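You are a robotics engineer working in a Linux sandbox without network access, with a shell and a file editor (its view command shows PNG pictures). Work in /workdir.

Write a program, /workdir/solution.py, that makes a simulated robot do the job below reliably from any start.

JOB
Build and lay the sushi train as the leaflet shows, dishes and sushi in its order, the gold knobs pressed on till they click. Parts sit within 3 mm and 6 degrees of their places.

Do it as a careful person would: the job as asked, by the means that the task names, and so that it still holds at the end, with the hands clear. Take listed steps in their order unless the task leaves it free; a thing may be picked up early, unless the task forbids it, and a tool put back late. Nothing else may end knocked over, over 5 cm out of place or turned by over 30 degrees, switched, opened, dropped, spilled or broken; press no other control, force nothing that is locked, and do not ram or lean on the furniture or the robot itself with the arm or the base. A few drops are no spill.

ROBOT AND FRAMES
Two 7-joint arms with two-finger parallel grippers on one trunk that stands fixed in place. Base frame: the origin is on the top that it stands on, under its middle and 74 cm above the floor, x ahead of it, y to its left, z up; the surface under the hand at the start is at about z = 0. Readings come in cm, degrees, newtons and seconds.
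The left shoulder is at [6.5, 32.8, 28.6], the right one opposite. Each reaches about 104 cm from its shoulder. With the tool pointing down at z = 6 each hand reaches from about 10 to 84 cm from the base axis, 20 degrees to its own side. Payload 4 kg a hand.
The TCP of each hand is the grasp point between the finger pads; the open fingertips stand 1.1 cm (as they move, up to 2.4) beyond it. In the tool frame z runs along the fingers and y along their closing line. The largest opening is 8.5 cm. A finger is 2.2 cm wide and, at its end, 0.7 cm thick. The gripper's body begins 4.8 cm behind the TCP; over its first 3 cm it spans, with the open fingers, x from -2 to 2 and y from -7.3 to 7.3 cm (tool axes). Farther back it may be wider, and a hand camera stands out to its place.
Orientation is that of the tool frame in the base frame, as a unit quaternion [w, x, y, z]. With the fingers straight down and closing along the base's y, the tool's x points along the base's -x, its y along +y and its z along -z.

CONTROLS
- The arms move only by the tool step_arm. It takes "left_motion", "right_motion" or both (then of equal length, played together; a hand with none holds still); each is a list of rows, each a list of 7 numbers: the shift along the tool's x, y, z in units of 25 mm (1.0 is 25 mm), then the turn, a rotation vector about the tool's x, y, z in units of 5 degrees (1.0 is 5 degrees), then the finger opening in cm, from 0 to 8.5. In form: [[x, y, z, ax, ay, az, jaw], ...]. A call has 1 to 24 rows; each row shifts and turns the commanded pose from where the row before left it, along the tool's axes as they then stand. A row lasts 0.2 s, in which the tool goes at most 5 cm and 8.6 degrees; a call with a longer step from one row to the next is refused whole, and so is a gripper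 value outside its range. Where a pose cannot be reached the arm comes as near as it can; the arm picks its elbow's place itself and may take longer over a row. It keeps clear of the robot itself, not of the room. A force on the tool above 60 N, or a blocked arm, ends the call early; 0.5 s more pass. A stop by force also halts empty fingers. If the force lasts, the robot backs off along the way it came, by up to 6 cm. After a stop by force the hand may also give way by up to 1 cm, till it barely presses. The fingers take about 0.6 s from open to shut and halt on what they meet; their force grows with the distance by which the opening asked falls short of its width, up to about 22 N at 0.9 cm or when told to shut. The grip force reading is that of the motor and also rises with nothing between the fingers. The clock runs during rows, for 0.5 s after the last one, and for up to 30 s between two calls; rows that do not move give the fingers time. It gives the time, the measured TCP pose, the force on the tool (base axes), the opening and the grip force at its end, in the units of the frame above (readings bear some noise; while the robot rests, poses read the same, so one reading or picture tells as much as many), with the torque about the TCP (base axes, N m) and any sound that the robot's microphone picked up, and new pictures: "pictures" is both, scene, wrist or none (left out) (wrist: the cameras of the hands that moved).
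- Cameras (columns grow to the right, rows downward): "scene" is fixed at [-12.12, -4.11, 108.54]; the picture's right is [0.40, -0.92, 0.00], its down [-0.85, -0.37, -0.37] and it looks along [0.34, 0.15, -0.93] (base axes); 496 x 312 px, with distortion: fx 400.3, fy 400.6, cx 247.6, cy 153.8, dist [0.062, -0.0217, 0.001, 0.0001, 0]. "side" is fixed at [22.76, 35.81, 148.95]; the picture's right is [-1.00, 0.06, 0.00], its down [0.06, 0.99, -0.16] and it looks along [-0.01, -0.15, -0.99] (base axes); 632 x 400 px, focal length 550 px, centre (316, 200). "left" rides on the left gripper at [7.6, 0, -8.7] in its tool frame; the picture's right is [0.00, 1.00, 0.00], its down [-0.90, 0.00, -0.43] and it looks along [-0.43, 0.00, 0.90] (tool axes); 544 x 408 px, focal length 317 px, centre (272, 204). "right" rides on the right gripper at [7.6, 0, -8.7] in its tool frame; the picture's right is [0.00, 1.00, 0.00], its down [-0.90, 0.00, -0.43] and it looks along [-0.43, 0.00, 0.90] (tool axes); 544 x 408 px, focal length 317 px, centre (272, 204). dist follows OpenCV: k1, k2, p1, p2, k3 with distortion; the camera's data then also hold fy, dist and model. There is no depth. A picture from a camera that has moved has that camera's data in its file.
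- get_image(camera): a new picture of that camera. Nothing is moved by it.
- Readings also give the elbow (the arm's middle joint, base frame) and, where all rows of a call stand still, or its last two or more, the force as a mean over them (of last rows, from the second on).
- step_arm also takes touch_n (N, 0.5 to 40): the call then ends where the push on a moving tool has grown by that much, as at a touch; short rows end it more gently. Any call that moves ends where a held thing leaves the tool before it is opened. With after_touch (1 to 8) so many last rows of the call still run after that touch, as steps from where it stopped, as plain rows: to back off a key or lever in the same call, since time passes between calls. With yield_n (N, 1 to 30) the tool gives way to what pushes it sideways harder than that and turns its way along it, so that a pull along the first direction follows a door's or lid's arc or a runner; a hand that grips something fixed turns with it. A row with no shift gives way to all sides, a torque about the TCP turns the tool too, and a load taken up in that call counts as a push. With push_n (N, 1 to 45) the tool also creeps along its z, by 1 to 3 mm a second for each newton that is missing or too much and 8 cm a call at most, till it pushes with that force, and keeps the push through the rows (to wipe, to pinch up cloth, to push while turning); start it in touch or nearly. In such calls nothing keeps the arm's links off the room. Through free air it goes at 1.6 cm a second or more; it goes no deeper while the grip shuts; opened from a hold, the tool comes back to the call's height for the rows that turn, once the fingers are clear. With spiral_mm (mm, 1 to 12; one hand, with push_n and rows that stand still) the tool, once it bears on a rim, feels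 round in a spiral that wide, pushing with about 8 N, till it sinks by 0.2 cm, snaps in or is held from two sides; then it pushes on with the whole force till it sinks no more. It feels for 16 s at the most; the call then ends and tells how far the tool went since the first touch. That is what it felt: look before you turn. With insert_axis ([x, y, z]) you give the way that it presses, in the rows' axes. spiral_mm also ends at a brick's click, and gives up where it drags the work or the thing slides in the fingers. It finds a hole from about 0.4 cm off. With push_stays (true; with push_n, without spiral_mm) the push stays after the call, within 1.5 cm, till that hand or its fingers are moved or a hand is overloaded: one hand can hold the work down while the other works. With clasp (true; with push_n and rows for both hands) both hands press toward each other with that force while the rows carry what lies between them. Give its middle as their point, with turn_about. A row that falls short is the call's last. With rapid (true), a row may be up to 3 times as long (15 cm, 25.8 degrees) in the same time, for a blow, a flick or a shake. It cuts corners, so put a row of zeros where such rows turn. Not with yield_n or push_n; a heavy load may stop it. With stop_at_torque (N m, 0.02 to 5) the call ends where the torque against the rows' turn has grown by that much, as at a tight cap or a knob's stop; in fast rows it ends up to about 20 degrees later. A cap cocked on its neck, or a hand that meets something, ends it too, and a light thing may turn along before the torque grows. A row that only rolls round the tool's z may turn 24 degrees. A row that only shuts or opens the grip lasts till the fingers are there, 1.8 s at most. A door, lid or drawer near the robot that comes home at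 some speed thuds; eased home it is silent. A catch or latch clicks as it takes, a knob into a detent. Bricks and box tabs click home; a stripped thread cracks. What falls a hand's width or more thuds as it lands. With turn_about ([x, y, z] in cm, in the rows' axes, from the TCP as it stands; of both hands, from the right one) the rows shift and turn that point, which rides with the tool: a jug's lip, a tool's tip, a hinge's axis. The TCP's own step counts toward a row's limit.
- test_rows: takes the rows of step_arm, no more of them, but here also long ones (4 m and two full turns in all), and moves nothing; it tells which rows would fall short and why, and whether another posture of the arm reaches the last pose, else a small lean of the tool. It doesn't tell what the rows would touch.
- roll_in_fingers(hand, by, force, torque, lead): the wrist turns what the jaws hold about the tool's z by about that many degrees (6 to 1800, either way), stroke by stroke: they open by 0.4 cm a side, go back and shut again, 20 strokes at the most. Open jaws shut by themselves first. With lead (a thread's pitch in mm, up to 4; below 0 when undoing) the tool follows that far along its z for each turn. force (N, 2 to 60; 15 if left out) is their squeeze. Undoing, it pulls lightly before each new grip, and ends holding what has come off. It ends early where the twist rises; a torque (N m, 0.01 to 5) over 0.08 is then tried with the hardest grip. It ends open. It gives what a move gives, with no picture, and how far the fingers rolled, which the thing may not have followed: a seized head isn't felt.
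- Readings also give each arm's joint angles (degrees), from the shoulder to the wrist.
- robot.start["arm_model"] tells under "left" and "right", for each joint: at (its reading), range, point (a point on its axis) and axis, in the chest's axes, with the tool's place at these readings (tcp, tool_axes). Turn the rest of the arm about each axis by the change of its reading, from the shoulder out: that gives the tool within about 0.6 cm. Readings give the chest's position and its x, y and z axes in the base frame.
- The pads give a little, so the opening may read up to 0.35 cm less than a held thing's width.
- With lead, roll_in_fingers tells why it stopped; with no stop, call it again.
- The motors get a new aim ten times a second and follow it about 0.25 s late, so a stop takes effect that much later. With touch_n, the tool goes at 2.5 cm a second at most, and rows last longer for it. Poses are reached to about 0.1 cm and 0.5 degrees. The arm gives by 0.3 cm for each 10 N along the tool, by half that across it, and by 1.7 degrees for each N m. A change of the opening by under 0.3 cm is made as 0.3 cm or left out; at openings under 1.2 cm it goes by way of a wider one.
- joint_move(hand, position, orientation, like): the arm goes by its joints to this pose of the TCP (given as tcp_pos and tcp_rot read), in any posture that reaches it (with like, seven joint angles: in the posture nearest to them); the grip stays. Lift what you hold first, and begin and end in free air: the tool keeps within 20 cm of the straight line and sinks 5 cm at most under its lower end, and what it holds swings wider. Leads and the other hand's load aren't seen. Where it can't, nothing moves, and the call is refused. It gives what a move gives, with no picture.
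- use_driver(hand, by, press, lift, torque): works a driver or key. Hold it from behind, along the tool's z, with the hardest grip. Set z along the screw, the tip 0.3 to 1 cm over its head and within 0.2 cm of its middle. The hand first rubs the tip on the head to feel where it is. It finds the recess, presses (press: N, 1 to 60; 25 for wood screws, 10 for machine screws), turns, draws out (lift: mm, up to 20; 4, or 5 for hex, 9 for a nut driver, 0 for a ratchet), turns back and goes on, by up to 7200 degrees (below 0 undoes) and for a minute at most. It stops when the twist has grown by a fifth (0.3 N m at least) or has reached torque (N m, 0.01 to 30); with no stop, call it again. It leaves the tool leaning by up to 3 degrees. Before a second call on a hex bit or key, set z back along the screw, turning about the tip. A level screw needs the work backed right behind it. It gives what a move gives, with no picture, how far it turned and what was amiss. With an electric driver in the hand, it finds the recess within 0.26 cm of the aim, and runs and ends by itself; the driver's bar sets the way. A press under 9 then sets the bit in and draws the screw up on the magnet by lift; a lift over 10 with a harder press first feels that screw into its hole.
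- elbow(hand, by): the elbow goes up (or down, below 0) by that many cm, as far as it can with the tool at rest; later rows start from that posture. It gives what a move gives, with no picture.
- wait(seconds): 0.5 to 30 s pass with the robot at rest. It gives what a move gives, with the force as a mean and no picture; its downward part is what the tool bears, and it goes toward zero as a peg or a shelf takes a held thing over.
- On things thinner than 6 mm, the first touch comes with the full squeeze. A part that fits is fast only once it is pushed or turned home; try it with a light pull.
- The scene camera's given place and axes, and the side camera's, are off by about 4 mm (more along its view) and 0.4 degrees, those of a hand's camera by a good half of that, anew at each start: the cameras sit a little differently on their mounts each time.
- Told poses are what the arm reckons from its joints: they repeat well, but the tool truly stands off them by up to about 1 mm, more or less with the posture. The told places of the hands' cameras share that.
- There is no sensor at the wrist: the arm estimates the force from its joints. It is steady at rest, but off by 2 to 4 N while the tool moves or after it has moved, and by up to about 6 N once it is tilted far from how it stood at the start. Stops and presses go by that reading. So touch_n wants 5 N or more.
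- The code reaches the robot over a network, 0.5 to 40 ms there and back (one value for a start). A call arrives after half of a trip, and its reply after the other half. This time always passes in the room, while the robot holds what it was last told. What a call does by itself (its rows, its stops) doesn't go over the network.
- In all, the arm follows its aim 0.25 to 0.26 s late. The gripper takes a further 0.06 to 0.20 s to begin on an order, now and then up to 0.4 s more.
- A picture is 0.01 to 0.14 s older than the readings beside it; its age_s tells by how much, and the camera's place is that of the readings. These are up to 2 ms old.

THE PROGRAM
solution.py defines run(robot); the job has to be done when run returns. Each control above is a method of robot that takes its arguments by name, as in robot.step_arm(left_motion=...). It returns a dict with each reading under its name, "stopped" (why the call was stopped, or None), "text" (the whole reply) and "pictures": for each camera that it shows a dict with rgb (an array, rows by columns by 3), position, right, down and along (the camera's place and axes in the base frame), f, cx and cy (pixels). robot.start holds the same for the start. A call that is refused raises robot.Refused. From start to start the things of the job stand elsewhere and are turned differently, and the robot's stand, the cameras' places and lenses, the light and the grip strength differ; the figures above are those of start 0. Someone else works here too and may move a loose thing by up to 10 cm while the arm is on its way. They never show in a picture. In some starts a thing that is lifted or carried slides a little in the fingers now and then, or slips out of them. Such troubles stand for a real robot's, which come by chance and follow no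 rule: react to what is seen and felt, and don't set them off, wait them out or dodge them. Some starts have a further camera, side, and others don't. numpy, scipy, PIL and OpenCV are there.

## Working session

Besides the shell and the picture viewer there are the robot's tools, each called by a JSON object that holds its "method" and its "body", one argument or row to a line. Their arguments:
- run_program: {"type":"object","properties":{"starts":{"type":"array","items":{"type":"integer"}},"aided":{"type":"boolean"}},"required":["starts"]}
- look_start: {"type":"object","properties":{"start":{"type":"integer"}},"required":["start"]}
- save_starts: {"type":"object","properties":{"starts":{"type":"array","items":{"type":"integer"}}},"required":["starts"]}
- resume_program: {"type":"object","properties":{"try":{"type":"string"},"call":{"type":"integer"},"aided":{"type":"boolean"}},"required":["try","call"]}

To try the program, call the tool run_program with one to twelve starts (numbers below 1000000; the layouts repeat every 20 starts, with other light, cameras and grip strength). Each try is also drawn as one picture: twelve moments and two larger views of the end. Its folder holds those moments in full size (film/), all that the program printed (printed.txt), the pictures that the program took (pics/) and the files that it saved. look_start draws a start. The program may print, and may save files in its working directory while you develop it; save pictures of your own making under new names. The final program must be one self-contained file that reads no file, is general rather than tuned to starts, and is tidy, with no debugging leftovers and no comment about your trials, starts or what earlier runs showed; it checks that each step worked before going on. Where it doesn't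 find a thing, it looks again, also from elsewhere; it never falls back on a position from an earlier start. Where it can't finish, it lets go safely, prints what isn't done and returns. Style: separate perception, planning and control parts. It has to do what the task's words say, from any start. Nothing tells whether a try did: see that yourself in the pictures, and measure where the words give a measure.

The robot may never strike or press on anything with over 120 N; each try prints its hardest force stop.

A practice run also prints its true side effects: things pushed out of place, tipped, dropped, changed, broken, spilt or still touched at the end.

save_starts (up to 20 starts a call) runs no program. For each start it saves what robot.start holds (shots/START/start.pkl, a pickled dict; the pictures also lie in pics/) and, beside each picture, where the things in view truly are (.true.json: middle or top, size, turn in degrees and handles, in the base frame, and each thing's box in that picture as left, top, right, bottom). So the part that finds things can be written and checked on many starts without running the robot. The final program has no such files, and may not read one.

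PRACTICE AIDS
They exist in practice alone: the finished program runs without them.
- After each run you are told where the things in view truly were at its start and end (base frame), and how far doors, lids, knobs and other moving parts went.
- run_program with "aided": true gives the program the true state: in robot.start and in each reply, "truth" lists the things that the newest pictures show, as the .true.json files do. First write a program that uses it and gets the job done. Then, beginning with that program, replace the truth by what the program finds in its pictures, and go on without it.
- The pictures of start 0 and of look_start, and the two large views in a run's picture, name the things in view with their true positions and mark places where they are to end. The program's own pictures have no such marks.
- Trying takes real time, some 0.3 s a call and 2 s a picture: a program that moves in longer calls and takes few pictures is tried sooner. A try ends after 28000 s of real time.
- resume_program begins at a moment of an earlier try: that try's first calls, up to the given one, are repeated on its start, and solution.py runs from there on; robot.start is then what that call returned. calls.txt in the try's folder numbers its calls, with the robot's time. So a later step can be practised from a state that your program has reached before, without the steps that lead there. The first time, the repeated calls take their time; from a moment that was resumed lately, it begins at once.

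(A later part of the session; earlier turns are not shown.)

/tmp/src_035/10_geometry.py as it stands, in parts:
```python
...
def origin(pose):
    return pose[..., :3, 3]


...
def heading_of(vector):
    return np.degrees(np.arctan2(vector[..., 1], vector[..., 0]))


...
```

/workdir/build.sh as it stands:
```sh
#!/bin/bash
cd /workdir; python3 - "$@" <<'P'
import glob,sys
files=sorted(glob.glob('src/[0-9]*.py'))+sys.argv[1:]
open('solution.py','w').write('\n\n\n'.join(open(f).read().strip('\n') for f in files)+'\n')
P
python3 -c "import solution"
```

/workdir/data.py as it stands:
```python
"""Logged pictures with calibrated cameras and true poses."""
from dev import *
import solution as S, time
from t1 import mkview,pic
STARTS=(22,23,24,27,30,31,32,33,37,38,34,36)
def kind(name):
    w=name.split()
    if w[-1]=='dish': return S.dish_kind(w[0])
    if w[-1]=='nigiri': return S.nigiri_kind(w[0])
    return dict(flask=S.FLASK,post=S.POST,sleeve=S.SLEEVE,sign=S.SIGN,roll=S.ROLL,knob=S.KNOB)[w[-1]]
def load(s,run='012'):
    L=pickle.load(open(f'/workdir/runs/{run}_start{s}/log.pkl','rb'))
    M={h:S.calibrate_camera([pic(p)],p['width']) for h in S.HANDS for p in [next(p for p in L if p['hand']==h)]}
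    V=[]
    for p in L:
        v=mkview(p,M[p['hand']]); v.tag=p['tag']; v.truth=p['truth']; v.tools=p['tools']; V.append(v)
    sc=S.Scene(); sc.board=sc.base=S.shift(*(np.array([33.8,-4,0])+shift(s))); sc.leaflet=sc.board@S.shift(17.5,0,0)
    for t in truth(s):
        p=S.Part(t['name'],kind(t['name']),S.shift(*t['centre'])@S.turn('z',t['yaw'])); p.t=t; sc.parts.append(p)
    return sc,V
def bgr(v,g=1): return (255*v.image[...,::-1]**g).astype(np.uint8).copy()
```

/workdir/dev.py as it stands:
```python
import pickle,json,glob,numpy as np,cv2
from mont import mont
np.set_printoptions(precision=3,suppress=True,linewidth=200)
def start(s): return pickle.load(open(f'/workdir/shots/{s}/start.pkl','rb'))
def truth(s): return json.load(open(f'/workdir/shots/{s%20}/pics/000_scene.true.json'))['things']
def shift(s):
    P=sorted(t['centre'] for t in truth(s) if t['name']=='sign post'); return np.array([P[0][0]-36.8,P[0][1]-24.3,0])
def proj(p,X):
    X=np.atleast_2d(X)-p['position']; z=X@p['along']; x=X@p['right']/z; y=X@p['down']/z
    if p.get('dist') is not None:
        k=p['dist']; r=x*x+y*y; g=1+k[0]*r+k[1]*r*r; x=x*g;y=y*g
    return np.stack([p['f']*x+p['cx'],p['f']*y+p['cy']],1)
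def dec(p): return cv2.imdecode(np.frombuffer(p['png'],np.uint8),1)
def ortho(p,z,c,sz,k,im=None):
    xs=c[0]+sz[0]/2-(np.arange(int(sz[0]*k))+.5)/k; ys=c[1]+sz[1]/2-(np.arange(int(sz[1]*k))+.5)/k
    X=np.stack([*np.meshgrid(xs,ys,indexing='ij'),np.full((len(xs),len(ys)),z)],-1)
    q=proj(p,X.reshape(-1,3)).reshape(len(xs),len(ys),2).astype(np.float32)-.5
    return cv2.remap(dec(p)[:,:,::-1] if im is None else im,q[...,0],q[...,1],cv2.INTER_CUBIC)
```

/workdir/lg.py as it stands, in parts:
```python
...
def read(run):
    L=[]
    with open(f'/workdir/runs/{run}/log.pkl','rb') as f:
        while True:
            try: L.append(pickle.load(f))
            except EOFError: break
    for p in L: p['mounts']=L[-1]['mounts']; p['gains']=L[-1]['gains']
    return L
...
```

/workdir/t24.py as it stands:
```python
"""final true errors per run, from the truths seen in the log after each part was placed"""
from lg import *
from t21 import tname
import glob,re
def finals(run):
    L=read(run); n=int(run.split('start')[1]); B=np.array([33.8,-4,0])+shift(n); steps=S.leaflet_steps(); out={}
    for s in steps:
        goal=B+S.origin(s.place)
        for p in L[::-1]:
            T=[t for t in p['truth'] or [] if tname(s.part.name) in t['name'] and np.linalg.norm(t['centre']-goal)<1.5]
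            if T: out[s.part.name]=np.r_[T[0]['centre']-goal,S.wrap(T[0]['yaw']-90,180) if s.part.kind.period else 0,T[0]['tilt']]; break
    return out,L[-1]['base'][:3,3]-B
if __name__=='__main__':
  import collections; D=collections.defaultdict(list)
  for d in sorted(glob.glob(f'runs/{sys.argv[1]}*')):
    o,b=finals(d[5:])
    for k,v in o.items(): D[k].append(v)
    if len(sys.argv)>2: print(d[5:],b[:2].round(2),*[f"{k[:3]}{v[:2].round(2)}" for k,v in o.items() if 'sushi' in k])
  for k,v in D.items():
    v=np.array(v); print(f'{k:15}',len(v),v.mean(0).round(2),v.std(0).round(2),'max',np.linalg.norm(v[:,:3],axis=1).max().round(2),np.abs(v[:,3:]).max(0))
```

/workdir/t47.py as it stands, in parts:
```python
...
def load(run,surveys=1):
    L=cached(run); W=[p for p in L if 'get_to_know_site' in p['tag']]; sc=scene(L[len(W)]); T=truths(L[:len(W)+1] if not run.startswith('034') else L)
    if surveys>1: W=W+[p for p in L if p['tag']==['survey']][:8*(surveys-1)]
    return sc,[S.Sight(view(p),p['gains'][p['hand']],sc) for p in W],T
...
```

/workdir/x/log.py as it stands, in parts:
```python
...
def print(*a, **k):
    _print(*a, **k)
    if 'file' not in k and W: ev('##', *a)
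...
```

```bash
cd /workdir; export OMP_NUM_THREADS=1 OPENBLAS_NUM_THREADS=1; (python3 t47.py 035 033 2>&1 | cut -c1-300); python3 fake.py 17 13 | cut -c1-200; ./build.sh x/log.py; python3 -c "import solution"
```

```text
033_start105 soy flask WRONG q0.48 [ 13. -38.   4.]; roll sushi WRONG q0.51 [-11.  31.   2.]
24 runs, cpu 10.5 {'flask': [0.31, 0.34, 0.55], 'post': [0.19, 0.27, 0.45], 'sleeve': [0.63, 0.7, 0.8], 'sign': [0.51, 0.52, 0.68], 'dish': [0.58, 0.65, 0.89], 'nigiri': [0.5, 0.66, 0.78], 'roll': [0.49, 0.55, 0.61], 'knob': [0.69, 0.7, 0.79]}
17 cpu54 clock906 soy flask:r10>10 left slee:l20>20 right sle:l22>60@[11. 27.] right sle:l10>10 sign:l10>10 red dish:r10>10 blue dish:r40>40 green dis:l10>10 black dis:l24>20@[-11. -21.] black dis:l10
13 cpu34 clock877 soy flask:r48>40@[-9. 19.] left slee:l20>20 right sle:l20>60@[ 9. 31.] sign:l16>0@[-1. 23.] red dish:r10>10 blue dish:l10>10 green dis:l10>10 black dis:l10>10
```

{"method": "run_program", "body": {
  "starts": [117,137,123,124,131,132,133,138,139,122,134,125],
  "aided": true
}}

```text
start 117: the program ran to its end; ended at 1201 s after 607 calls; force stops 0; side effects: none; picture: runs/036_start117/film.png
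truly, at the start (base frame, cm): mini soy flask middle [11.9, 20.0, 1.8], turned 149.0 degrees; sign post middle [31.8, 35.5, 7.1], turned -90.0 degrees; red post sleeve middle [25.5, 38.9, 3.2], turned 29.0 degrees; sign post middle [31.8, 29.3, 7.1], turned -90.0 degrees; red post sleeve middle [28.8, 42.8, 0.9], turned -166.0 degrees; slip-on sushi sign middle [25.1, 32.6, 4.0], turned -180.0 degrees; red footed dish middle [39.8, -33.8, 2.4], turned -18.0 degrees; blue footed dish middle [15.0, -35.5, 2.4], turned 142.0 degrees; carrot nigiri middle [42.4, 3.9, 2.5], turned -82.0 degrees; white footed dish middle [41.6, -20.2, 2.4], turned 51.0 degrees; seaweed roll middle [45.9, -26.7, 0.9], turned -90.0 degrees; green footed dish middle [19.2, -28.2, 2.4], turned 154.0 degrees; beetroot nigiri middle [38.8, -4.5, 2.5], turned 172.0 degrees; black footed dish middle [13.0, -14.9, 1.7], turned -58.0 degrees; cucumber nigiri middle [41.2, -39.5, 0.8], turned 156.0 degrees; gold post knob middle [39.5, 8.1, 2.8], turned 54.0 degrees
truly, at the end (base frame, cm): mini soy flask middle [28.7, 1.0, 7.5], turned 104.0 degrees; sign post middle [28.8, 8.8, 11.1], turned 176.0 degrees; red post sleeve middle [28.8, 8.8, 9.0], turned 162.0 degrees; sign post middle [28.8, -6.8, 11.1], turned -93.0 degrees; red post sleeve middle [28.8, -6.8, 9.0], turned 126.0 degrees; slip-on sushi sign middle [28.8, 1.0, 12.8], turned 90.0 degrees; red footed dish middle [28.7, 13.7, 6.9], turned 127.0 degrees; egg nigiri middle [28.7, 13.7, 7.8], turned 90.0 degrees; blue footed dish middle [23.6, 7.0, 6.9], turned -7.0 degrees; carrot nigiri middle [23.6, 7.1, 7.8], turned -90.0 degrees; white footed dish middle [23.6, 1.0, 6.9], turned 155.0 degrees; seaweed roll middle [23.7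, 1.1, 7.8], turned -176.0 degrees; green footed dish middle [23.5, -5.0, 6.9], turned 19.0 degrees; beetroot nigiri middle [23.6, -4.9, 7.8], turned -90.0 degrees; black footed dish middle [28.8, -11.7, 6.9], turned 98.0 degrees; cucumber nigiri middle [28.8, -11.7, 7.8], turned 90.0 degrees
egg sushi: the egg sushi has slid in the fingers
the sushi train is built and laid

start 137: the program ran to its end; ended at 1255 s after 635 calls; force stops 0; side effects: none; picture: runs/036_start137/film.png
truly, at the start (base frame, cm): mini soy flask middle [11.9, 20.0, 1.8], turned 149.0 degrees; sign post middle [31.8, 35.5, 7.1], turned -90.0 degrees; red post sleeve middle [25.5, 38.9, 3.2], turned 29.0 degrees; sign post middle [31.8, 29.3, 7.1], turned -90.0 degrees; red post sleeve middle [28.8, 42.8, 0.9], turned -166.0 degrees; slip-on sushi sign middle [25.1, 32.6, 4.0], turned -180.0 degrees; red footed dish middle [39.8, -33.8, 2.4], turned -18.0 degrees; egg nigiri middle [26.8, -39.2, 0.6], turned 1.0 degrees; blue footed dish middle [15.0, -35.5, 2.4], turned 142.0 degrees; carrot nigiri middle [42.4, 3.9, 2.5], turned -82.0 degrees; white footed dish middle [41.6, -20.2, 2.4], turned 51.0 degrees; seaweed roll middle [45.9, -26.7, 0.9], turned -90.0 degrees; green footed dish middle [19.2, -28.2, 2.4], turned 154.0 degrees; beetroot nigiri middle [38.8, -4.5, 2.5], turned 172.0 degrees; black footed dish middle [13.1, -14.9, 1.7], turned -58.0 degrees; cucumber nigiri middle [41.2, -39.5, 0.8], turned 156.0 degrees
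truly, at the end (base frame, cm): mini soy flask middle [28.7, 1.1, 7.5], turned 105.0 degrees; sign post middle [28.8, 8.8, 11.1], turned -106.0 degrees; red post sleeve middle [28.8, 8.8, 9.0], turned 160.0 degrees; red post sleeve middle [28.8, -6.8, 9.0], turned 125.0 degrees; slip-on sushi sign middle [28.8, 1.0, 12.8], turned 90.0 degrees; red footed dish middle [28.7, 13.8, 6.9], turned 132.0 degrees; egg nigiri middle [28.7, 13.7, 7.8], turned 91.0 degrees; blue footed dish middle [23.6, 7.0, 6.9], turned -7.0 degrees; carrot nigiri middle [23.6, 7.0, 7.8], turned -90.0 degrees; white footed dish middle [23.7, 1.0, 6.9], turned 172.0 degrees; seaweed roll middle [23.5, 1.1, 7.8], turned 4.0 degrees; green footed dish middle [23.6, -5.0, 6.9], turned -109.0 degrees; beetroot nigiri middle [23.6, -5.0, 7.8], turned -90.0 degrees; black footed dish middle [28.8, -11.7, 6.9], turned -3.0 degrees; cucumber nigiri middle [28.8, -11.7, 7.8], turned 90.0 degrees; gold post knob middle [28.7, 8.8, 16.4], turned -19.0 degrees
green dish: the fingers missed the green dish
green dish: the green dish is not where it was seen
roll sushi: the fingers missed the roll sushi
the sushi train is built and laid

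start 123: the program ran to its end; ended at 7698 s after 984 calls; force stops 0; side effects: none; picture: runs/036_start123/film.png
truly, at the start (base frame, cm): mini soy flask middle [16.3, 22.4, 1.0], turned 91.0 degrees; sign post middle [36.8, 30.5, 7.1], turned -90.0 degrees; red post sleeve middle [31.1, 36.1, 1.5], turned 169.0 degrees; sign post middle [36.8, 24.3, 7.1], turned -90.0 degrees; red post sleeve middle [36.2, 38.7, 0.9], turned 171.0 degrees; slip-on sushi sign middle [48.3, 24.3, 4.0], turned -153.0 degrees; red footed dish middle [45.7, -39.5, 2.4], turned -102.0 degrees; egg nigiri middle [44.3, -32.1, 2.5], turned -15.0 degrees; blue footed dish middle [20.9, -36.9, 2.4], turned 156.0 degrees; carrot nigiri middle [49.8, -11.0, 0.6], turned 91.0 degrees; white footed dish middle [32.8, -24.5, 2.4], turned -90.0 degrees; seaweed roll middle [50.7, -31.7, 0.9], turned -92.0 degrees; green footed dish middle [22.1, -19.4, 2.4], turned 179.0 degrees; beetroot nigiri middle [44.3, -18.1, 2.5], turned -68.0 degrees; black footed dish middle [19.3, -42.8, 2.4], turned 100.0 degrees; cucumber nigiri middle [42.7, -29.0, 2.5], turned 8.0 degrees
truly, at the end (base frame, cm): mini soy flask middle [33.7, -4.0, 7.5], turned 175.0 degrees; sign post middle [33.7, -11.8, 11.1], turned 158.0 degrees; red post sleeve middle [33.7, 3.7, 9.0], turned -101.0 degrees; sign post middle [33.7, 3.7, 11.1], turned -151.0 degrees; red post sleeve middle [33.7, -11.9, 9.0], turned -61.0 degrees; slip-on sushi sign middle [38.0, -3.7, 7.0], turned -90.0 degrees; red footed dish middle [45.7, -39.5, 2.4], turned -102.0 degrees; egg nigiri middle [44.3, -32.1, 2.5], turned -15.0 degrees; blue footed dish middle [20.9, -36.9, 2.4], turned 156.0 degrees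; carrot nigiri middle [49.8, -11.0, 0.6], turned 91.0 degrees; white footed dish middle [32.8, -24.5, 2.4], turned -90.0 degrees; seaweed roll middle [50.7, -31.7, 0.9], turned -92.0 degrees; green footed dish middle [22.1, -19.4, 2.4], turned 179.0 degrees; beetroot nigiri middle [44.3, -18.1, 2.5], turned -68.0 degrees; black footed dish middle [19.3, -42.8, 2.4], turned 100.0 degrees; cucumber nigiri middle [42.7, -29.0, 2.5], turned 8.0 degrees
soy flask: the soy flask has slid in the fingers
sign: the sign is not where it was seen
sign: the sign is not found
sign: the sign is not where it was seen
sign: the sign is not where it was seen
sign: the sign is not where it was seen
sign: the sign is not where it was seen
sign: the sign is not found
sign: the sign is not where it was seen
sign: the sign is not where it was seen
sign: the sign is not where it was seen
sign: the sign is not where it was seen
sign: the sign is not found
sign: the sign is not where it was seen
sign: the sign is not found
sign: the sign is not found
sign: the sign is not found
sign: the sign is not where it was seen
sign: the sign is not found
giving up: Setback('the sign could not be put in its place')
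not done: sign, left knob, right knob, red dish, blue dish, white dish, green dish, black dish, egg sushi, carrot sushi, roll sushi, beetroot sushi, cucumber sushi

start 124: the program ran to its end; ended at 1050 s after 523 calls; force stops 0; side effects: none; picture: runs/036_start124/film.png
truly, at the start (base frame, cm): mini soy flask middle [20.5, 41.1, 3.5], turned -100.0 degrees; sign post middle [31.8, 45.5, 7.1], turned -90.0 degrees; red post sleeve middle [32.8, 34.6, 3.2], turned -75.0 degrees; sign post middle [31.8, 39.3, 7.1], turned -90.0 degrees; red post sleeve middle [30.6, 42.8, 3.2], turned -168.0 degrees; slip-on sushi sign middle [32.2, 53.2, 0.8], turned 177.0 degrees; red footed dish middle [32.6, -16.7, 2.4], turned -78.0 degrees; egg nigiri middle [27.7, -26.5, 2.5], turned 49.0 degrees; blue footed dish middle [12.5, -5.2, 1.1], turned 48.0 degrees; carrot nigiri middle [40.7, -4.7, 2.5], turned 25.0 degrees; white footed dish middle [27.8, -9.5, 2.4], turned -90.0 degrees; seaweed roll middle [42.3, -24.5, 2.5], turned -24.0 degrees; green footed dish middle [12.5, -24.8, 1.1], turned -1.0 degrees; beetroot nigiri middle [39.2, 5.5, 2.5], turned -14.0 degrees; black footed dish middle [21.8, -9.3, 2.4], turned -96.0 degrees; cucumber nigiri middle [38.2, -14.1, 2.5], turned 130.0 degrees
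truly, at the end (base frame, cm): mini soy flask middle [28.7, 11.0, 7.5], turned 155.0 degrees; sign post middle [28.8, 18.8, 11.1], turned -108.0 degrees; red post sleeve middle [28.7, 3.2, 9.0], turned 155.0 degrees; sign post middle [28.7, 3.2, 11.1], turned -106.0 degrees; red post sleeve middle [28.8, 18.8, 9.0], turned -16.0 degrees; slip-on sushi sign middle [28.7, 11.0, 12.8], turned -90.0 degrees; red footed dish middle [28.8, 23.8, 6.9], turned -63.0 degrees; egg nigiri middle [28.8, 23.7, 7.8], turned 90.0 degrees; blue footed dish middle [23.6, 17.1, 6.9], turned -149.0 degrees; carrot nigiri middle [23.7, 17.0, 7.8], turned 90.0 degrees; white footed dish middle [23.5, 11.0, 6.9], turned 30.0 degrees; seaweed roll middle [23.5, 11.0, 7.8], turned 96.0 degrees; green footed dish middle [23.5, 5.1, 6.9], turned 136.0 degrees; beetroot nigiri middle [23.5, 5.0, 7.8], turned 89.0 degrees; black footed dish middle [28.7, -1.6, 6.9], turned -172.0 degrees; cucumber nigiri middle [28.7, -1.8, 7.8], turned -90.0 degrees
the sushi train is built and laid

start 131: the program ran to its end; ended at 1003 s after 508 calls; force stops 0; side effects: none; picture: runs/036_start131/film.png
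truly, at the start (base frame, cm): mini soy flask middle [22.7, 11.0, 3.5], turned -142.0 degrees; sign post middle [36.8, 30.5, 7.1], turned -90.0 degrees; red post sleeve middle [30.3, 30.5, 3.2], turned -90.0 degrees; sign post middle [36.8, 24.3, 7.1], turned -90.0 degrees; red post sleeve middle [34.3, 37.4, 0.9], turned -28.0 degrees; slip-on sushi sign middle [48.4, 29.8, 4.0], turned -39.0 degrees; red footed dish middle [48.3, -39.6, 2.4], turned -42.0 degrees; egg nigiri middle [38.6, -32.2, 2.5], turned -53.0 degrees; blue footed dish middle [24.7, -43.9, 1.6], turned 174.0 degrees; carrot nigiri middle [35.0, -24.0, 2.5], turned 42.0 degrees; white footed dish middle [45.2, -24.0, 2.4], turned 124.0 degrees; seaweed roll middle [37.0, -41.4, 2.5], turned 75.0 degrees; green footed dish middle [20.7, -37.1, 2.4], turned 26.0 degrees; beetroot nigiri middle [46.5, -5.6, 2.5], turned 167.0 degrees; black footed dish middle [21.4, -7.5, 2.4], turned -62.0 degrees; cucumber nigiri middle [41.7, -44.9, 0.6], turned 0.0 degrees
truly, at the end (base frame, cm): mini soy flask middle [33.8, -4.0, 7.5], turned -112.0 degrees; sign post middle [33.8, -11.8, 11.1], turned 166.0 degrees; red post sleeve middle [33.8, 3.8, 9.0], turned -148.0 degrees; sign post middle [33.8, 3.8, 11.1], turned -106.0 degrees; red post sleeve middle [33.8, -11.8, 9.0], turned -150.0 degrees; slip-on sushi sign middle [33.8, -4.0, 12.8], turned -90.0 degrees; red footed dish middle [33.8, 8.8, 6.9], turned -82.0 degrees; egg nigiri middle [33.9, 8.7, 7.8], turned 90.0 degrees; blue footed dish middle [28.6, 2.1, 6.9], turned -115.0 degrees; carrot nigiri middle [28.7, 2.0, 7.8], turned 90.0 degrees; white footed dish middle [28.6, -4.0, 6.9], turned -71.0 degrees; seaweed roll middle [28.6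, -4.1, 7.8], turned -150.0 degrees; green footed dish middle [28.6, -10.0, 6.9], turned 176.0 degrees; beetroot nigiri middle [28.6, -9.9, 7.8], turned -90.0 degrees; black footed dish middle [33.8, -16.8, 6.9], turned 118.0 degrees; cucumber nigiri middle [33.8, -16.7, 7.8], turned -90.0 degrees
the sushi train is built and laid

start 132: the program ran to its end; ended at 1067 s after 522 calls; force stops 0; side effects: none; picture: runs/036_start132/film.png
truly, at the start (base frame, cm): mini soy flask middle [24.9, 34.8, 3.5], turned -134.0 degrees; sign post middle [36.8, 30.5, 7.1], turned -90.0 degrees; red post sleeve middle [37.2, 36.1, 1.5], turned -179.0 degrees; sign post middle [36.8, 24.3, 7.1], turned -90.0 degrees; red post sleeve middle [33.8, 28.7, 3.2], turned -8.0 degrees; slip-on sushi sign middle [51.9, 25.0, 1.7], turned 34.0 degrees; red footed dish middle [44.5, -36.5, 2.4], turned -151.0 degrees; egg nigiri middle [28.1, -45.5, 0.6], turned 0.0 degrees; blue footed dish middle [20.0, -21.7, 2.4], turned -157.0 degrees; carrot nigiri middle [42.2, -21.9, 2.5], turned 167.0 degrees; white footed dish middle [32.8, -24.5, 2.4], turned -90.0 degrees; seaweed roll middle [46.5, -44.0, 0.8], turned 156.0 degrees; green footed dish middle [20.0, -38.5, 2.4], turned 50.0 degrees; beetroot nigiri middle [45.7, -6.0, 2.5], turned -53.0 degrees; black footed dish middle [19.9, -30.5, 2.4], turned 108.0 degrees; cucumber nigiri middle [44.0, -30.8, 2.5], turned 53.0 degrees
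truly, at the end (base frame, cm): mini soy flask middle [33.8, -4.1, 7.5], turned -135.0 degrees; sign post middle [33.8, -11.8, 11.1], turned 167.0 degrees; red post sleeve middle [33.7, 3.8, 9.0], turned 106.0 degrees; sign post middle [33.8, 3.8, 11.1], turned -96.0 degrees; red post sleeve middle [33.8, -11.8, 9.0], turned 5.0 degrees; slip-on sushi sign middle [33.8, -4.0, 12.8], turned -90.0 degrees; red footed dish middle [33.7, 8.7, 6.9], turned 148.0 degrees; egg nigiri middle [33.7, 8.8, 7.8], turned 90.0 degrees; blue footed dish middle [28.6, 2.0, 6.9], turned 53.0 degrees; carrot nigiri middle [28.5, 1.9, 7.8], turned -90.0 degrees; white footed dish middle [28.6, -4.0, 6.9], turned -30.0 degrees; seaweed roll middle [28.6, -4.0, 7.8], turned -133.0 degrees; green footed dish middle [28.6, -10.0, 6.9], turned -131.0 degrees; beetroot nigiri middle [28.7, -10.1, 7.8], turned 89.0 degrees; black footed dish middle [33.8, -16.7, 6.9], turned 93.0 degrees; cucumber nigiri middle [33.9, -16.7, 7.8], turned -90.0 degrees
carrot sushi: the carrot sushi has slid in the fingers
the sushi train is built and laid

start 133: the program ran to its end; ended at 1116 s after 553 calls; force stops 0; side effects: none; picture: runs/036_start133/film.png
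truly, at the start (base frame, cm): mini soy flask middle [14.1, 17.2, 0.9], turned -132.0 degrees; sign post middle [36.8, 30.5, 7.1], turned -90.0 degrees; red post sleeve middle [44.2, 36.2, 1.5], turned 144.0 degrees; sign post middle [36.8, 24.3, 7.1], turned -90.0 degrees; red post sleeve middle [38.1, 37.1, 0.9], turned -1.0 degrees; slip-on sushi sign middle [50.2, 23.6, 1.8], turned 28.0 degrees; red footed dish middle [42.9, -30.1, 2.4], turned 160.0 degrees; egg nigiri middle [31.6, -30.2, 2.5], turned -95.0 degrees; blue footed dish middle [22.4, 3.7, 2.4], turned 99.0 degrees; carrot nigiri middle [47.8, -20.2, 2.5], turned -93.0 degrees; white footed dish middle [29.4, -23.7, 2.4], turned 47.0 degrees; seaweed roll middle [37.3, -31.4, 2.5], turned 30.0 degrees; green footed dish middle [19.5, -26.9, 2.4], turned 107.0 degrees; beetroot nigiri middle [45.2, -14.7, 2.5], turned 24.0 degrees; black footed dish middle [16.7, -5.6, 0.7], turned 104.0 degrees; cucumber nigiri middle [45.8, -42.5, 2.5], turned -10.0 degrees
truly, at the end (base frame, cm): mini soy flask middle [33.7, -4.0, 7.5], turned 50.0 degrees; sign post middle [33.8, -11.8, 11.1], turned 165.0 degrees; red post sleeve middle [33.8, -11.8, 9.0], turned 145.0 degrees; sign post middle [33.8, 3.8, 11.1], turned -150.0 degrees; red post sleeve middle [33.8, 3.8, 9.0], turned 177.0 degrees; slip-on sushi sign middle [33.8, -4.0, 12.8], turned 90.0 degrees; red footed dish middle [33.8, 8.7, 6.9], turned 160.0 degrees; egg nigiri middle [33.8, 8.7, 7.8], turned 90.0 degrees; blue footed dish middle [28.7, 2.0, 6.9], turned 99.0 degrees; carrot nigiri middle [28.6, 2.0, 7.8], turned -91.0 degrees; white footed dish middle [28.6, -3.9, 6.9], turned -178.0 degrees; seaweed roll middle [28.6, -4.0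, 7.8], turned 150.0 degrees; green footed dish middle [28.7, -10.0, 6.9], turned -28.0 degrees; beetroot nigiri middle [28.6, -10.0, 7.8], turned 90.0 degrees; black footed dish middle [33.8, -16.6, 6.9], turned 58.0 degrees; cucumber nigiri middle [33.8, -16.7, 7.8], turned 90.0 degrees
beetroot sushi: the fingers missed the beetroot sushi
beetroot sushi: the beetroot sushi is not where it was seen
the sushi train is built and laid

start 138: the program ran to its end; ended at 1138 s after 568 calls; force stops 0; side effects: none; picture: runs/036_start138/film.png
truly, at the start (base frame, cm): mini soy flask middle [22.3, 38.8, 1.0], turned 10.0 degrees; sign post middle [36.8, 30.5, 7.1], turned -90.0 degrees; red post sleeve middle [33.3, 28.1, 3.2], turned 115.0 degrees; sign post middle [36.8, 24.3, 7.1], turned -90.0 degrees; red post sleeve middle [39.0, 38.5, 0.9], turned 161.0 degrees; slip-on sushi sign middle [44.8, 26.4, 4.0], turned 77.0 degrees; red footed dish middle [45.0, -30.7, 2.4], turned -5.0 degrees; egg nigiri middle [43.2, -44.1, 0.6], turned 0.0 degrees; blue footed dish middle [16.5, -30.9, 0.7], turned -63.0 degrees; carrot nigiri middle [40.6, -24.0, 2.5], turned -109.0 degrees; white footed dish middle [32.8, -24.5, 2.4], turned -90.0 degrees; seaweed roll middle [35.7, -30.3, 2.5], turned -129.0 degrees; green footed dish middle [21.9, -44.3, 1.1], turned 23.0 degrees; beetroot nigiri middle [45.4, -11.3, 2.5], turned -63.0 degrees; black footed dish middle [18.1, -18.6, 1.7], turned 93.0 degrees; cucumber nigiri middle [38.6, -38.4, 2.5], turned -130.0 degrees
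truly, at the end (base frame, cm): mini soy flask middle [33.8, -4.0, 7.5], turned -71.0 degrees; sign post middle [33.8, 3.8, 11.1], turned -92.0 degrees; red post sleeve middle [33.8, 3.8, 9.0], turned 118.0 degrees; sign post middle [33.8, -11.8, 11.1], turned -107.0 degrees; red post sleeve middle [33.8, -11.8, 9.0], turned 108.0 degrees; slip-on sushi sign middle [33.8, -4.0, 12.8], turned 90.0 degrees; red footed dish middle [33.7, 8.7, 6.9], turned -61.0 degrees; egg nigiri middle [33.8, 8.7, 7.8], turned -90.0 degrees; blue footed dish middle [28.6, 2.0, 6.9], turned 147.0 degrees; carrot nigiri middle [28.6, 2.0, 7.8], turned -90.0 degrees; white footed dish middle [28.7, -4.0, 6.9], turned -30.0 degrees; seaweed roll middle [28.5, -4.0, 7.8], turned -99.0 degrees; green footed dish middle [28.6, -10.1, 6.9], turned -69.0 degrees; beetroot nigiri middle [28.6, -10.0, 7.8], turned 91.0 degrees; black footed dish middle [33.8, -16.7, 6.9], turned 101.0 degrees; cucumber nigiri middle [33.8, -16.7, 7.8], turned 90.0 degrees
egg sushi: the egg sushi has slid in the fingers
the sushi train is built and laid

start 139: the program ran to its end; ended at 946 s after 490 calls; force stops 0; side effects: none; picture: runs/036_start139/film.png
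truly, at the start (base frame, cm): mini soy flask middle [19.1, -17.1, 3.5], turned -178.0 degrees; sign post middle [36.8, 30.5, 7.1], turned -90.0 degrees; red post sleeve middle [36.6, 27.4, 3.2], turned 46.0 degrees; sign post middle [36.8, 24.3, 7.1], turned -90.0 degrees; red post sleeve middle [41.1, 34.2, 3.2], turned -64.0 degrees; slip-on sushi sign middle [48.2, 24.2, 4.0], turned 37.0 degrees; red footed dish middle [42.8, -44.0, 1.5], turned -30.0 degrees; egg nigiri middle [50.1, -31.5, 0.8], turned -144.0 degrees; blue footed dish middle [19.0, -8.5, 2.4], turned 127.0 degrees; carrot nigiri middle [45.4, -7.1, 2.5], turned -58.0 degrees; white footed dish middle [32.5, -22.7, 2.4], turned -4.0 degrees; seaweed roll middle [43.8, -31.4, 2.5], turned 95.0 degrees; green footed dish middle [19.1, -28.0, 2.4], turned 31.0 degrees; beetroot nigiri middle [46.4, -20.1, 2.5], turned 62.0 degrees; black footed dish middle [23.6, -34.5, 2.4], turned 180.0 degrees; cucumber nigiri middle [29.1, -42.0, 2.5], turned -134.0 degrees
truly, at the end (base frame, cm): mini soy flask middle [33.7, -4.1, 7.5], turned -148.0 degrees; sign post middle [33.8, -11.8, 11.1], turned 168.0 degrees; red post sleeve middle [33.8, -11.8, 9.0], turned 68.0 degrees; sign post middle [33.8, 3.8, 11.1], turned -151.0 degrees; red post sleeve middle [33.8, 3.8, 9.0], turned -151.0 degrees; slip-on sushi sign middle [33.8, -4.0, 12.8], turned -90.0 degrees; red footed dish middle [33.7, 8.8, 6.9], turned -23.0 degrees; egg nigiri middle [33.8, 8.7, 7.8], turned 90.0 degrees; blue footed dish middle [28.5, 2.0, 6.9], turned -83.0 degrees; carrot nigiri middle [28.5, 2.0, 7.8], turned 90.0 degrees; white footed dish middle [28.6, -4.0, 6.9], turned 71.0 degrees; seaweed roll middle [28.6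, -4.1, 7.8], turned -115.0 degrees; green footed dish middle [28.7, -10.0, 6.9], turned -105.0 degrees; beetroot nigiri middle [28.6, -10.1, 7.8], turned 90.0 degrees; black footed dish middle [33.9, -16.7, 6.9], turned 119.0 degrees; cucumber nigiri middle [33.8, -16.7, 7.8], turned -90.0 degrees
black dish: no way to set the black dish down
the sushi train is built and laid

start 122: the program ran to its end; ended at 1101 s after 572 calls; force stops 0; side effects: none; picture: runs/036_start122/film.png
truly, at the start (base frame, cm): mini soy flask middle [20.9, 9.4, 3.5], turned -149.0 degrees; sign post middle [36.8, 40.5, 7.1], turned -90.0 degrees; red post sleeve middle [41.7, 42.1, 3.2], turned 32.0 degrees; sign post middle [36.8, 34.3, 7.1], turned -90.0 degrees; red post sleeve middle [34.6, 46.6, 0.9], turned 0.0 degrees; slip-on sushi sign middle [50.0, 33.5, 3.8], turned 5.0 degrees; red footed dish middle [46.9, -33.7, 1.7], turned -7.0 degrees; egg nigiri middle [36.3, -25.0, 2.5], turned -164.0 degrees; blue footed dish middle [17.5, -29.4, 1.1], turned 25.0 degrees; carrot nigiri middle [41.2, -15.9, 2.5], turned 86.0 degrees; white footed dish middle [45.0, -3.0, 2.4], turned -152.0 degrees; seaweed roll middle [35.9, -19.8, 2.5], turned 44.0 degrees; green footed dish middle [25.6, -13.6, 2.4], turned 10.0 degrees; beetroot nigiri middle [47.4, 6.9, 2.5], turned 55.0 degrees; black footed dish middle [19.2, -4.4, 2.4], turned 15.0 degrees; cucumber nigiri middle [45.5, -18.6, 2.5], turned -124.0 degrees
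truly, at the end (base frame, cm): mini soy flask middle [33.8, 5.9, 7.5], turned -26.0 degrees; sign post middle [33.8, -1.8, 11.1], turned 146.0 degrees; red post sleeve middle [33.8, 13.8, 9.0], turned -95.0 degrees; sign post middle [33.8, 13.8, 11.1], turned -106.0 degrees; red post sleeve middle [33.8, -1.8, 9.0], turned -140.0 degrees; slip-on sushi sign middle [33.8, 5.9, 12.8], turned 90.0 degrees; red footed dish middle [33.7, 18.6, 6.9], turned 1.0 degrees; egg nigiri middle [33.9, 18.7, 7.8], turned -90.0 degrees; blue footed dish middle [28.5, 12.0, 6.9], turned -174.0 degrees; carrot nigiri middle [28.5, 12.0, 7.8], turned 90.0 degrees; white footed dish middle [28.5, 6.0, 6.9], turned -2.0 degrees; seaweed roll middle [28.5, 6.0, 7.8], turned 44.0 degrees; green footed dish middle [28.7, 0.0, 6.9], turned 134.0 degrees; beetroot nigiri middle [28.6, 0.0, 7.8], turned 90.0 degrees; black footed dish middle [33.9, -6.8, 6.9], turned -89.0 degrees; cucumber nigiri middle [33.9, -6.7, 7.8], turned 90.0 degrees
soy flask: the soy flask has slid in the fingers
beetroot sushi: the beetroot sushi has slid in the fingers
the sushi train is built and laid

start 134: the program ran to its end; ended at 1035 s after 514 calls; force stops 0; side effects: none; picture: runs/036_start134/film.png
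truly, at the start (base frame, cm): mini soy flask middle [14.8, -4.4, 3.5], turned 99.0 degrees; sign post middle [31.8, 30.5, 7.1], turned -90.0 degrees; red post sleeve middle [42.6, 25.7, 3.2], turned 110.0 degrees; sign post middle [31.8, 24.3, 7.1], turned -90.0 degrees; red post sleeve middle [36.2, 21.3, 3.2], turned -17.0 degrees; slip-on sushi sign middle [39.3, 23.5, 4.0], turned -90.0 degrees; red footed dish middle [26.7, -38.0, 2.4], turned 81.0 degrees; egg nigiri middle [36.6, -41.8, 2.5], turned 12.0 degrees; blue footed dish middle [13.1, -19.0, 1.7], turned 78.0 degrees; carrot nigiri middle [35.4, -27.0, 2.5], turned -75.0 degrees; white footed dish middle [27.8, -24.5, 2.4], turned -90.0 degrees; seaweed roll middle [43.6, -28.7, 2.5], turned 113.0 degrees; green footed dish middle [15.9, -35.5, 2.4], turned -81.0 degrees; beetroot nigiri middle [40.9, -22.0, 2.5], turned 58.0 degrees; black footed dish middle [12.6, -10.0, 1.1], turned 163.0 degrees; cucumber nigiri middle [43.4, -34.9, 2.5], turned 161.0 degrees
truly, at the end (base frame, cm): mini soy flask middle [28.8, -4.0, 7.5], turned 114.0 degrees; sign post middle [28.8, 3.8, 11.1], turned -179.0 degrees; red post sleeve middle [28.8, 3.8, 9.0], turned 64.0 degrees; sign post middle [28.8, -11.8, 11.1], turned -90.0 degrees; red post sleeve middle [28.8, -11.8, 9.0], turned -60.0 degrees; slip-on sushi sign middle [28.8, -4.0, 12.8], turned -90.0 degrees; red footed dish middle [28.8, 8.7, 6.9], turned 141.0 degrees; blue footed dish middle [23.5, 2.0, 6.9], turned -107.0 degrees; carrot nigiri middle [23.6, 2.1, 7.8], turned 90.0 degrees; white footed dish middle [23.5, -4.0, 6.9], turned -121.0 degrees; seaweed roll middle [23.6, -4.0, 7.8], turned -111.0 degrees; green footed dish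 middle [23.6, -10.0, 6.9], turned 113.0 degrees; beetroot nigiri middle [23.6, -10.0, 7.8], turned 90.0 degrees; black footed dish middle [28.8, -16.6, 6.9], turned 137.0 degrees; cucumber nigiri middle [28.9, -16.7, 7.8], turned -90.0 degrees; gold post knob middle [28.8, -11.8, 16.4], turned 51.0 degrees
green dish: no way to set the green dish down
the sushi train is built and laid

start 125: the program ran to its end; ended at 1066 s after 523 calls; force stops 0; side effects: none; picture: runs/036_start125/film.png
truly, at the start (base frame, cm): mini soy flask middle [18.6, 27.3, 3.5], turned -132.0 degrees; sign post middle [31.8, 30.5, 7.1], turned -90.0 degrees; red post sleeve middle [26.8, 34.1, 3.2], turned -75.0 degrees; sign post middle [31.8, 24.3, 7.1], turned -90.0 degrees; red post sleeve middle [34.0, 20.3, 3.2], turned -90.0 degrees; slip-on sushi sign middle [39.8, 33.6, 4.0], turned -50.0 degrees; red footed dish middle [40.1, -37.2, 2.4], turned -70.0 degrees; egg nigiri middle [38.0, -43.9, 0.8], turned 8.0 degrees; blue footed dish middle [14.2, -22.4, 2.4], turned 175.0 degrees; carrot nigiri middle [40.9, -26.4, 2.5], turned -110.0 degrees; white footed dish middle [40.2, -9.1, 2.4], turned -65.0 degrees; seaweed roll middle [41.7, -42.3, 2.5], turned 129.0 degrees; green footed dish middle [14.5, -31.1, 2.4], turned 54.0 degrees; beetroot nigiri middle [28.2, -25.1, 2.5], turned -54.0 degrees; black footed dish middle [17.2, -14.4, 2.4], turned -91.0 degrees; cucumber nigiri middle [31.9, -40.5, 2.5], turned 0.0 degrees
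truly, at the end (base frame, cm): mini soy flask middle [28.8, -4.0, 7.5], turned -132.0 degrees; red post sleeve middle [28.8, 3.8, 9.0], turned -119.0 degrees; sign post middle [28.8, 3.8, 11.1], turned -106.0 degrees; red post sleeve middle [28.8, -11.8, 9.0], turned -89.0 degrees; slip-on sushi sign middle [28.8, -4.0, 12.8], turned -90.0 degrees; red footed dish middle [28.8, 8.8, 6.9], turned 94.0 degrees; egg nigiri middle [28.9, 8.7, 7.8], turned -90.0 degrees; blue footed dish middle [23.6, 2.0, 6.9], turned 11.0 degrees; carrot nigiri middle [23.5, 1.9, 7.8], turned 89.0 degrees; white footed dish middle [23.6, -4.0, 6.9], turned -7.0 degrees; seaweed roll middle [23.6, -4.0, 7.8], turned -126.0 degrees; green footed dish middle [23.6, -10.0, 6.9], turned -171.0 degrees; beetroot nigiri middle [23.6, -9.9, 7.8], turned -90.0 degrees; black footed dish middle [28.8, -16.8, 6.9], turned -16.0 degrees; cucumber nigiri middle [28.9, -16.6, 7.8], turned -90.0 degrees; gold post knob middle [28.8, 3.8, 16.4], turned -171.0 degrees
white dish: the fingers missed the white dish
white dish: the white dish is not where it was seen
green dish: the green dish has slid in the fingers
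the sushi train is built and laid
```

```bash
cd /workdir; export OMP_NUM_THREADS=1 OPENBLAS_NUM_THREADS=1; grep -n "" runs/036_start123/events.txt | sed -n '25,85p' | cut -c1-200; python3 t24.py 036 | cut -c1-120
```

```text
25: 299.5    lower 0.32 F [-0.6, 1.4, 1.4] stop 
26: 302.8    sits left post True (array([-0.08,  0.02]), np.float64(0.0)) #34 cpu33
27: 313.6 inspect right post [ 2.82 34.48  7.1 ] 0 #36
28: 313.6 pick right post left [ 2.82 34.48  7.1 ] tilt 0 lean 0 open 1.6 #37
29: 326.8    got 0.99 23.3
30: 336.4    lower 0.09 F [-0.5, -1.0, 2.2]  
31: 338.5    lower 0.3 F [-1.0, 0.9, 2.5] stop 
32: 342.0    sits right post True (array([-0.01,  0.  ]), np.float64(0.0)) #40 cpu36
33: 356.1 inspect left sleeve [-2.85 40.06  1.5 ] 0 #42
34: 356.1 pick left sleeve left [-2.85 40.06  1.5 ] tilt 0 lean 20 open 1.6 #43
35: 370.4    got 1.81 23.8
36: 386.3    lower 0.05 F [-0.4, 1.4, 0.0]  
37: 392.1    lower 0.31 F [-0.1, 1.6, -0.6] stop 
38: 396.4    sits left sleeve True (array([0.09, 0.01]), np.float64(0.0)) #46 cpu39
39: 408.4 inspect right sleeve [ 2.32 42.63  0.89] 90 #48
40: 408.4 pick right sleeve left [ 2.32 42.63  0.89] tilt 90 lean 20 open 1.6 #49
41: 421.5    got 1.81 24.0
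42: 437.1    lower 0.56 F [1.0, 1.7, -0.8] stop 
43: 450.6 inspect right sleeve [-7.03 30.63  3.2 ] 0 #52
44: 450.6 pick right sleeve left [-7.03 30.63  3.2 ] tilt 0 lean 20 open 1.6 #53
45: 462.4    got 1.81 23.7
46: 474.4    lower 0.03 F [-1.2, 1.8, 0.1]  
47: 480.4    lower 0.26 F [0.0, 0.7, 1.8] stop 
48: 484.4    sits right sleeve True (array([ 0.  , -0.01]), np.float64(0.0)) #56 cpu44
49: 494.1 inspect sign [14.34 28.22  4.  ] 0 #58
50: 494.1 pick sign left [14.34 28.22  4.  ] tilt 0 lean 10 open 1.6 #59
51: 507.8    got 0.48 21.6
52: 520.6    lower 0.07 F [2.1, 2.7, 2.0]  
53: 523.6    lower 3.42 F [1.2, 3.5, 1.2] stop 
54: 527.7    sits sign False None #62 cpu46
55: 539.6    sits sign False None #63 cpu47
56: 546.9 search ['sign'] #66
57: 695.0 ## sign: the sign is not where it was seen
58: 695.0 search ['sign'] #76
59:1155.6 ## sign: the sign is not found
60:1155.6 search ['sign'] #101
61:1814.3 ## sign: the sign is not where it was seen
62:1814.3 search ['sign'] #127
63:1848.5 ## sign: the sign is not where it was seen
64:1848.5 search ['sign'] #131
65:2204.4 ## sign: the sign is not where it was seen
66:2204.4 search ['sign'] #149
67:2292.8 ## sign: the sign is not where it was seen
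68:2292.8 search ['sign'] #156
69:2797.9 ## sign: the sign is not found
70:2797.9 search ['sign'] #181
71:3290.8 ## sign: the sign is not where it was seen
72:3290.8 search ['sign'] #199
73:3298.9 ## sign: the sign is not where it was seen
74:3298.9 search ['sign'] #200
75:3454.5 ## sign: the sign is not where it was seen
76:3454.5 search ['sign'] #211
77:3483.6 ## sign: the sign is not where it was seen
78:3483.6 search ['sign'] #214
79:4003.3 ## sign: the sign is not found
80:4003.3 search ['sign'] #239
81:4475.7 ## sign: the sign is not where it was seen
82:4475.7 search ['sign'] #258
83:4963.7 ## sign: the sign is not found
84:4963.7 search ['sign'] #283
85:5592.6 ## sign: the sign is not found
soy flask       12 [-0.05 -0.02  0.    0.    0.  ] [0.05 0.06 0.   0.   0.  ] max 0.14 [0. 0.]
left post       12 [-0.01 -0.01 -0.    0.    0.08] [0.03 0.03 0.   0.   0.28] max 0.14 [0. 1.]
right post      12 [-0.02  0.   -0.    0.    0.  ] [0.04 0.   0.   0.   0.  ] max 0.1 [0. 0.]
left sleeve     12 [-0.02 -0.01  0.    0.    0.  ] [0.04 0.03 0.   0.   0.  ] max 0.14 [0. 0.]
right sleeve    12 [-0.02 -0.01  0.    0.   15.  ] [ 0.04  0.03  0.    0.   49.75] max 0.14 [  0. 180.]
sign            11 [-0.01 -0.01  0.    0.    0.  ] [0.03 0.03 0.   0.   0.  ] max 0.1 [0. 0.]
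left knob       3 [-0.03  0.   -0.    0.    0.  ] [0.05 0.   0.   0.   0.  ] max 0.1 [0. 0.]
right knob      2 [ 0.  0. -0.  0.  0.] [0. 0. 0. 0. 0.] max 0.0 [0. 0.]
red dish        11 [-0.05  0.04  0.03  0.    0.  ] [0.05 0.06 0.   0.   0.  ] max 0.14 [0. 0.]
blue dish       11 [-0.02  0.02  0.03  0.    0.  ] [0.06 0.04 0.   0.   0.  ] max 0.1 [0. 0.]
white dish      11 [-0.01  0.01  0.03  0.    0.  ] [0.07 0.03 0.   0.   0.  ] max 0.1 [0. 0.]
green dish      11 [0.01 0.   0.03 0.   0.  ] [0.07 0.04 0.   0.   0.  ] max 0.14 [0. 0.]
black dish      11 [ 0.01 -0.    0.03  0.    0.  ] [0.05 0.07 0.   0.   0.  ] max 0.14 [0. 0.]
egg sushi       11 [0.   0.01 0.   0.18 0.  ] [0.07 0.03 0.   0.39 0.  ] max 0.14 [1. 0.]
carrot sushi    11 [-0.02  0.    0.   -0.18  0.  ] [0.07 0.06 0.   0.39 0.  ] max 0.14 [1. 0.]
roll sushi      11 [-0.03  0.    0.05  0.    0.  ] [0.06 0.06 0.   0.   0.  ] max 0.15 [0. 0.]
beetroot sushi  11 [ 0.    0.01  0.   -0.09  0.  ] [0.04 0.07 0.   0.51 0.  ] max 0.14 [1. 0.]
cucumber sushi  11 [0.03 0.   0.   0.   0.  ] [0.06 0.04 0.   0.   0.  ] max 0.14 [0. 0.]
```

```bash
cd /workdir; export OMP_NUM_THREADS=1 OPENBLAS_NUM_THREADS=1; cat > cutlog.py <<'E'
import pickle,sys
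f=f'runs/{sys.argv[1]}/log.pkl'; L=[]
with open(f,'rb') as h:
    for k in range(int(sys.argv[2])): L.append(pickle.load(h))
with open(f,'wb') as h:
    for p in L: pickle.dump(p,h)
E
python3 cutlog.py 036_start123 135; python3 lg.py 036_start123 59 60 61 62 63 64 65 66 67; grep -n "" runs/036_start123/calls.txt | awk -F'[ :]+' '$1>150 && $1<290' | grep -n "" | sed -n '1,3p'; python3 - <<'E'
from t21 import *
L=read('036_start123')
for k in range(56,67):
    p=L[k]; print(k,p['tag'],p['clock'],S.origin(p['tool']).round(2),[(t['name'][:12],t['centre'],t['yaw'],t['tilt']) for t in p['truth'] if 'sign' in t['name']], p['held'] and S.origin(p['tool']@p['held'][2]).round(2), p['held'] and S.heading_of((p['tool']@p['held'][2])[:3,0]).round(1), S.origin(p['base']).round(2))
E
```

```text
1:151:151 331.2 s joint_move
2:152:152 331.9 s step_arm
3:153:153 333.5 s step_arm
56 ['check_place'] 484.4 [ 33.33 -12.12  21.24] [('sign post', [33.8, -11.8, 11.1], 165.0, 0), ('sign post', [33.8, 3.8, 11.1], -149.0, 0), ('slip-on sush', [48.3, 24.3, 4.0], -153.0, 0)] None None [33.76 -3.99  0.  ]
57 ['inspect'] 488.8 [46.14 25.07 14.5 ] [('sign post', [33.8, -11.8, 11.1], 165.0, 0), ('sign post', [33.8, 3.8, 11.1], -149.0, 0), ('slip-on sush', [48.3, 24.3, 4.0], -153.0, 0)] None None [33.77 -4.    0.  ]
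58 ['inspect'] 494.1 [45.59 21.99 14.16] [('sign post', [33.8, -11.8, 11.1], 165.0, 0), ('sign post', [33.8, 3.8, 11.1], -149.0, 0), ('slip-on sush', [48.3, 24.3, 4.0], -153.0, 0)] None None [33.77 -4.    0.  ]
59 ['pick', 'fit'] 500.6 [48.12 24.18 10.75] [('sign post', [33.8, -11.8, 11.1], 165.0, 0), ('sign post', [33.8, 3.8, 11.1], -149.0, 0), ('slip-on sush', [48.3, 24.3, 4.0], -153.0, 0)] None None [33.77 -4.    0.  ]
60 ['close_on', 'pick', 'fit'] 506.3 [48.14 24.18  5.68] [('sign post', [33.8, -11.8, 11.1], 165.0, 0), ('sign post', [33.8, 3.8, 11.1], -149.0, 0), ('slip-on sush', [48.3, 24.3, 4.0], -153.0, 0)] None None [33.77 -4.    0.  ]
61 ['aim', 'fit'] 516.0 [33.85 -4.15 23.  ] [('sign post', [33.5, -12.2, 11.1], 161.0, 6), ('sign post', [33.5, 3.5, 11.1], -151.0, 6), ('slip-on sush', [34.0, -4.0, 18.4], -90.0, 5)] [33.85 -3.95 21.32] -89.8 [33.77 -4.    0.  ]
62 ['check_place'] 527.7 [33.76 -4.27 23.75] [('sign post', [33.7, -11.8, 11.1], 158.0, 0), ('sign post', [33.7, 3.7, 11.1], -151.0, 1), ('slip-on sush', [38.0, -3.7, 7.0], -90.0, 90)] None None [33.83 -4.05  0.  ]
63 ['look_at_base', 'check_closely', 'check_place'] 539.6 [34.09 -3.58 27.29] [('sign post', [33.7, -11.8, 11.1], 158.0, 0), ('sign post', [33.7, 3.7, 11.1], -151.0, 1), ('slip-on sush', [38.0, -3.7, 7.0], -90.0, 90)] None None [33.75 -4.12  0.  ]
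64 ['inspect', 'check_closely', 'check_place'] 541.8 [33.58 -4.43 23.56] [('sign post', [33.7, -11.8, 11.1], 158.0, 0), ('sign post', [33.7, 3.7, 11.1], -151.0, 1), ('slip-on sush', [38.0, -3.7, 7.0], -90.0, 90)] None None [33.77 -3.96  0.  ]
65 ['inspect', 'check_closely', 'check_place'] 546.9 [30.54 -2.8  22.92] [('sign post', [33.7, -11.8, 11.1], 158.0, 0), ('sign post', [33.7, 3.7, 11.1], -151.0, 1), ('slip-on sush', [38.0, -3.7, 7.0], -90.0, 90)] None None [33.77 -3.96  0.  ]
66 ['search', 'check_closely', 'check_place'] 554.9 [33.43 -5.72 18.17] [('sign post', [33.7, -11.8, 11.1], 158.0, 0), ('sign post', [33.7, 3.7, 11.1], -151.0, 1), ('slip-on sush', [38.0, -3.7, 7.0], -90.0, 90)] None None [33.77 -3.96  0.  ]
```

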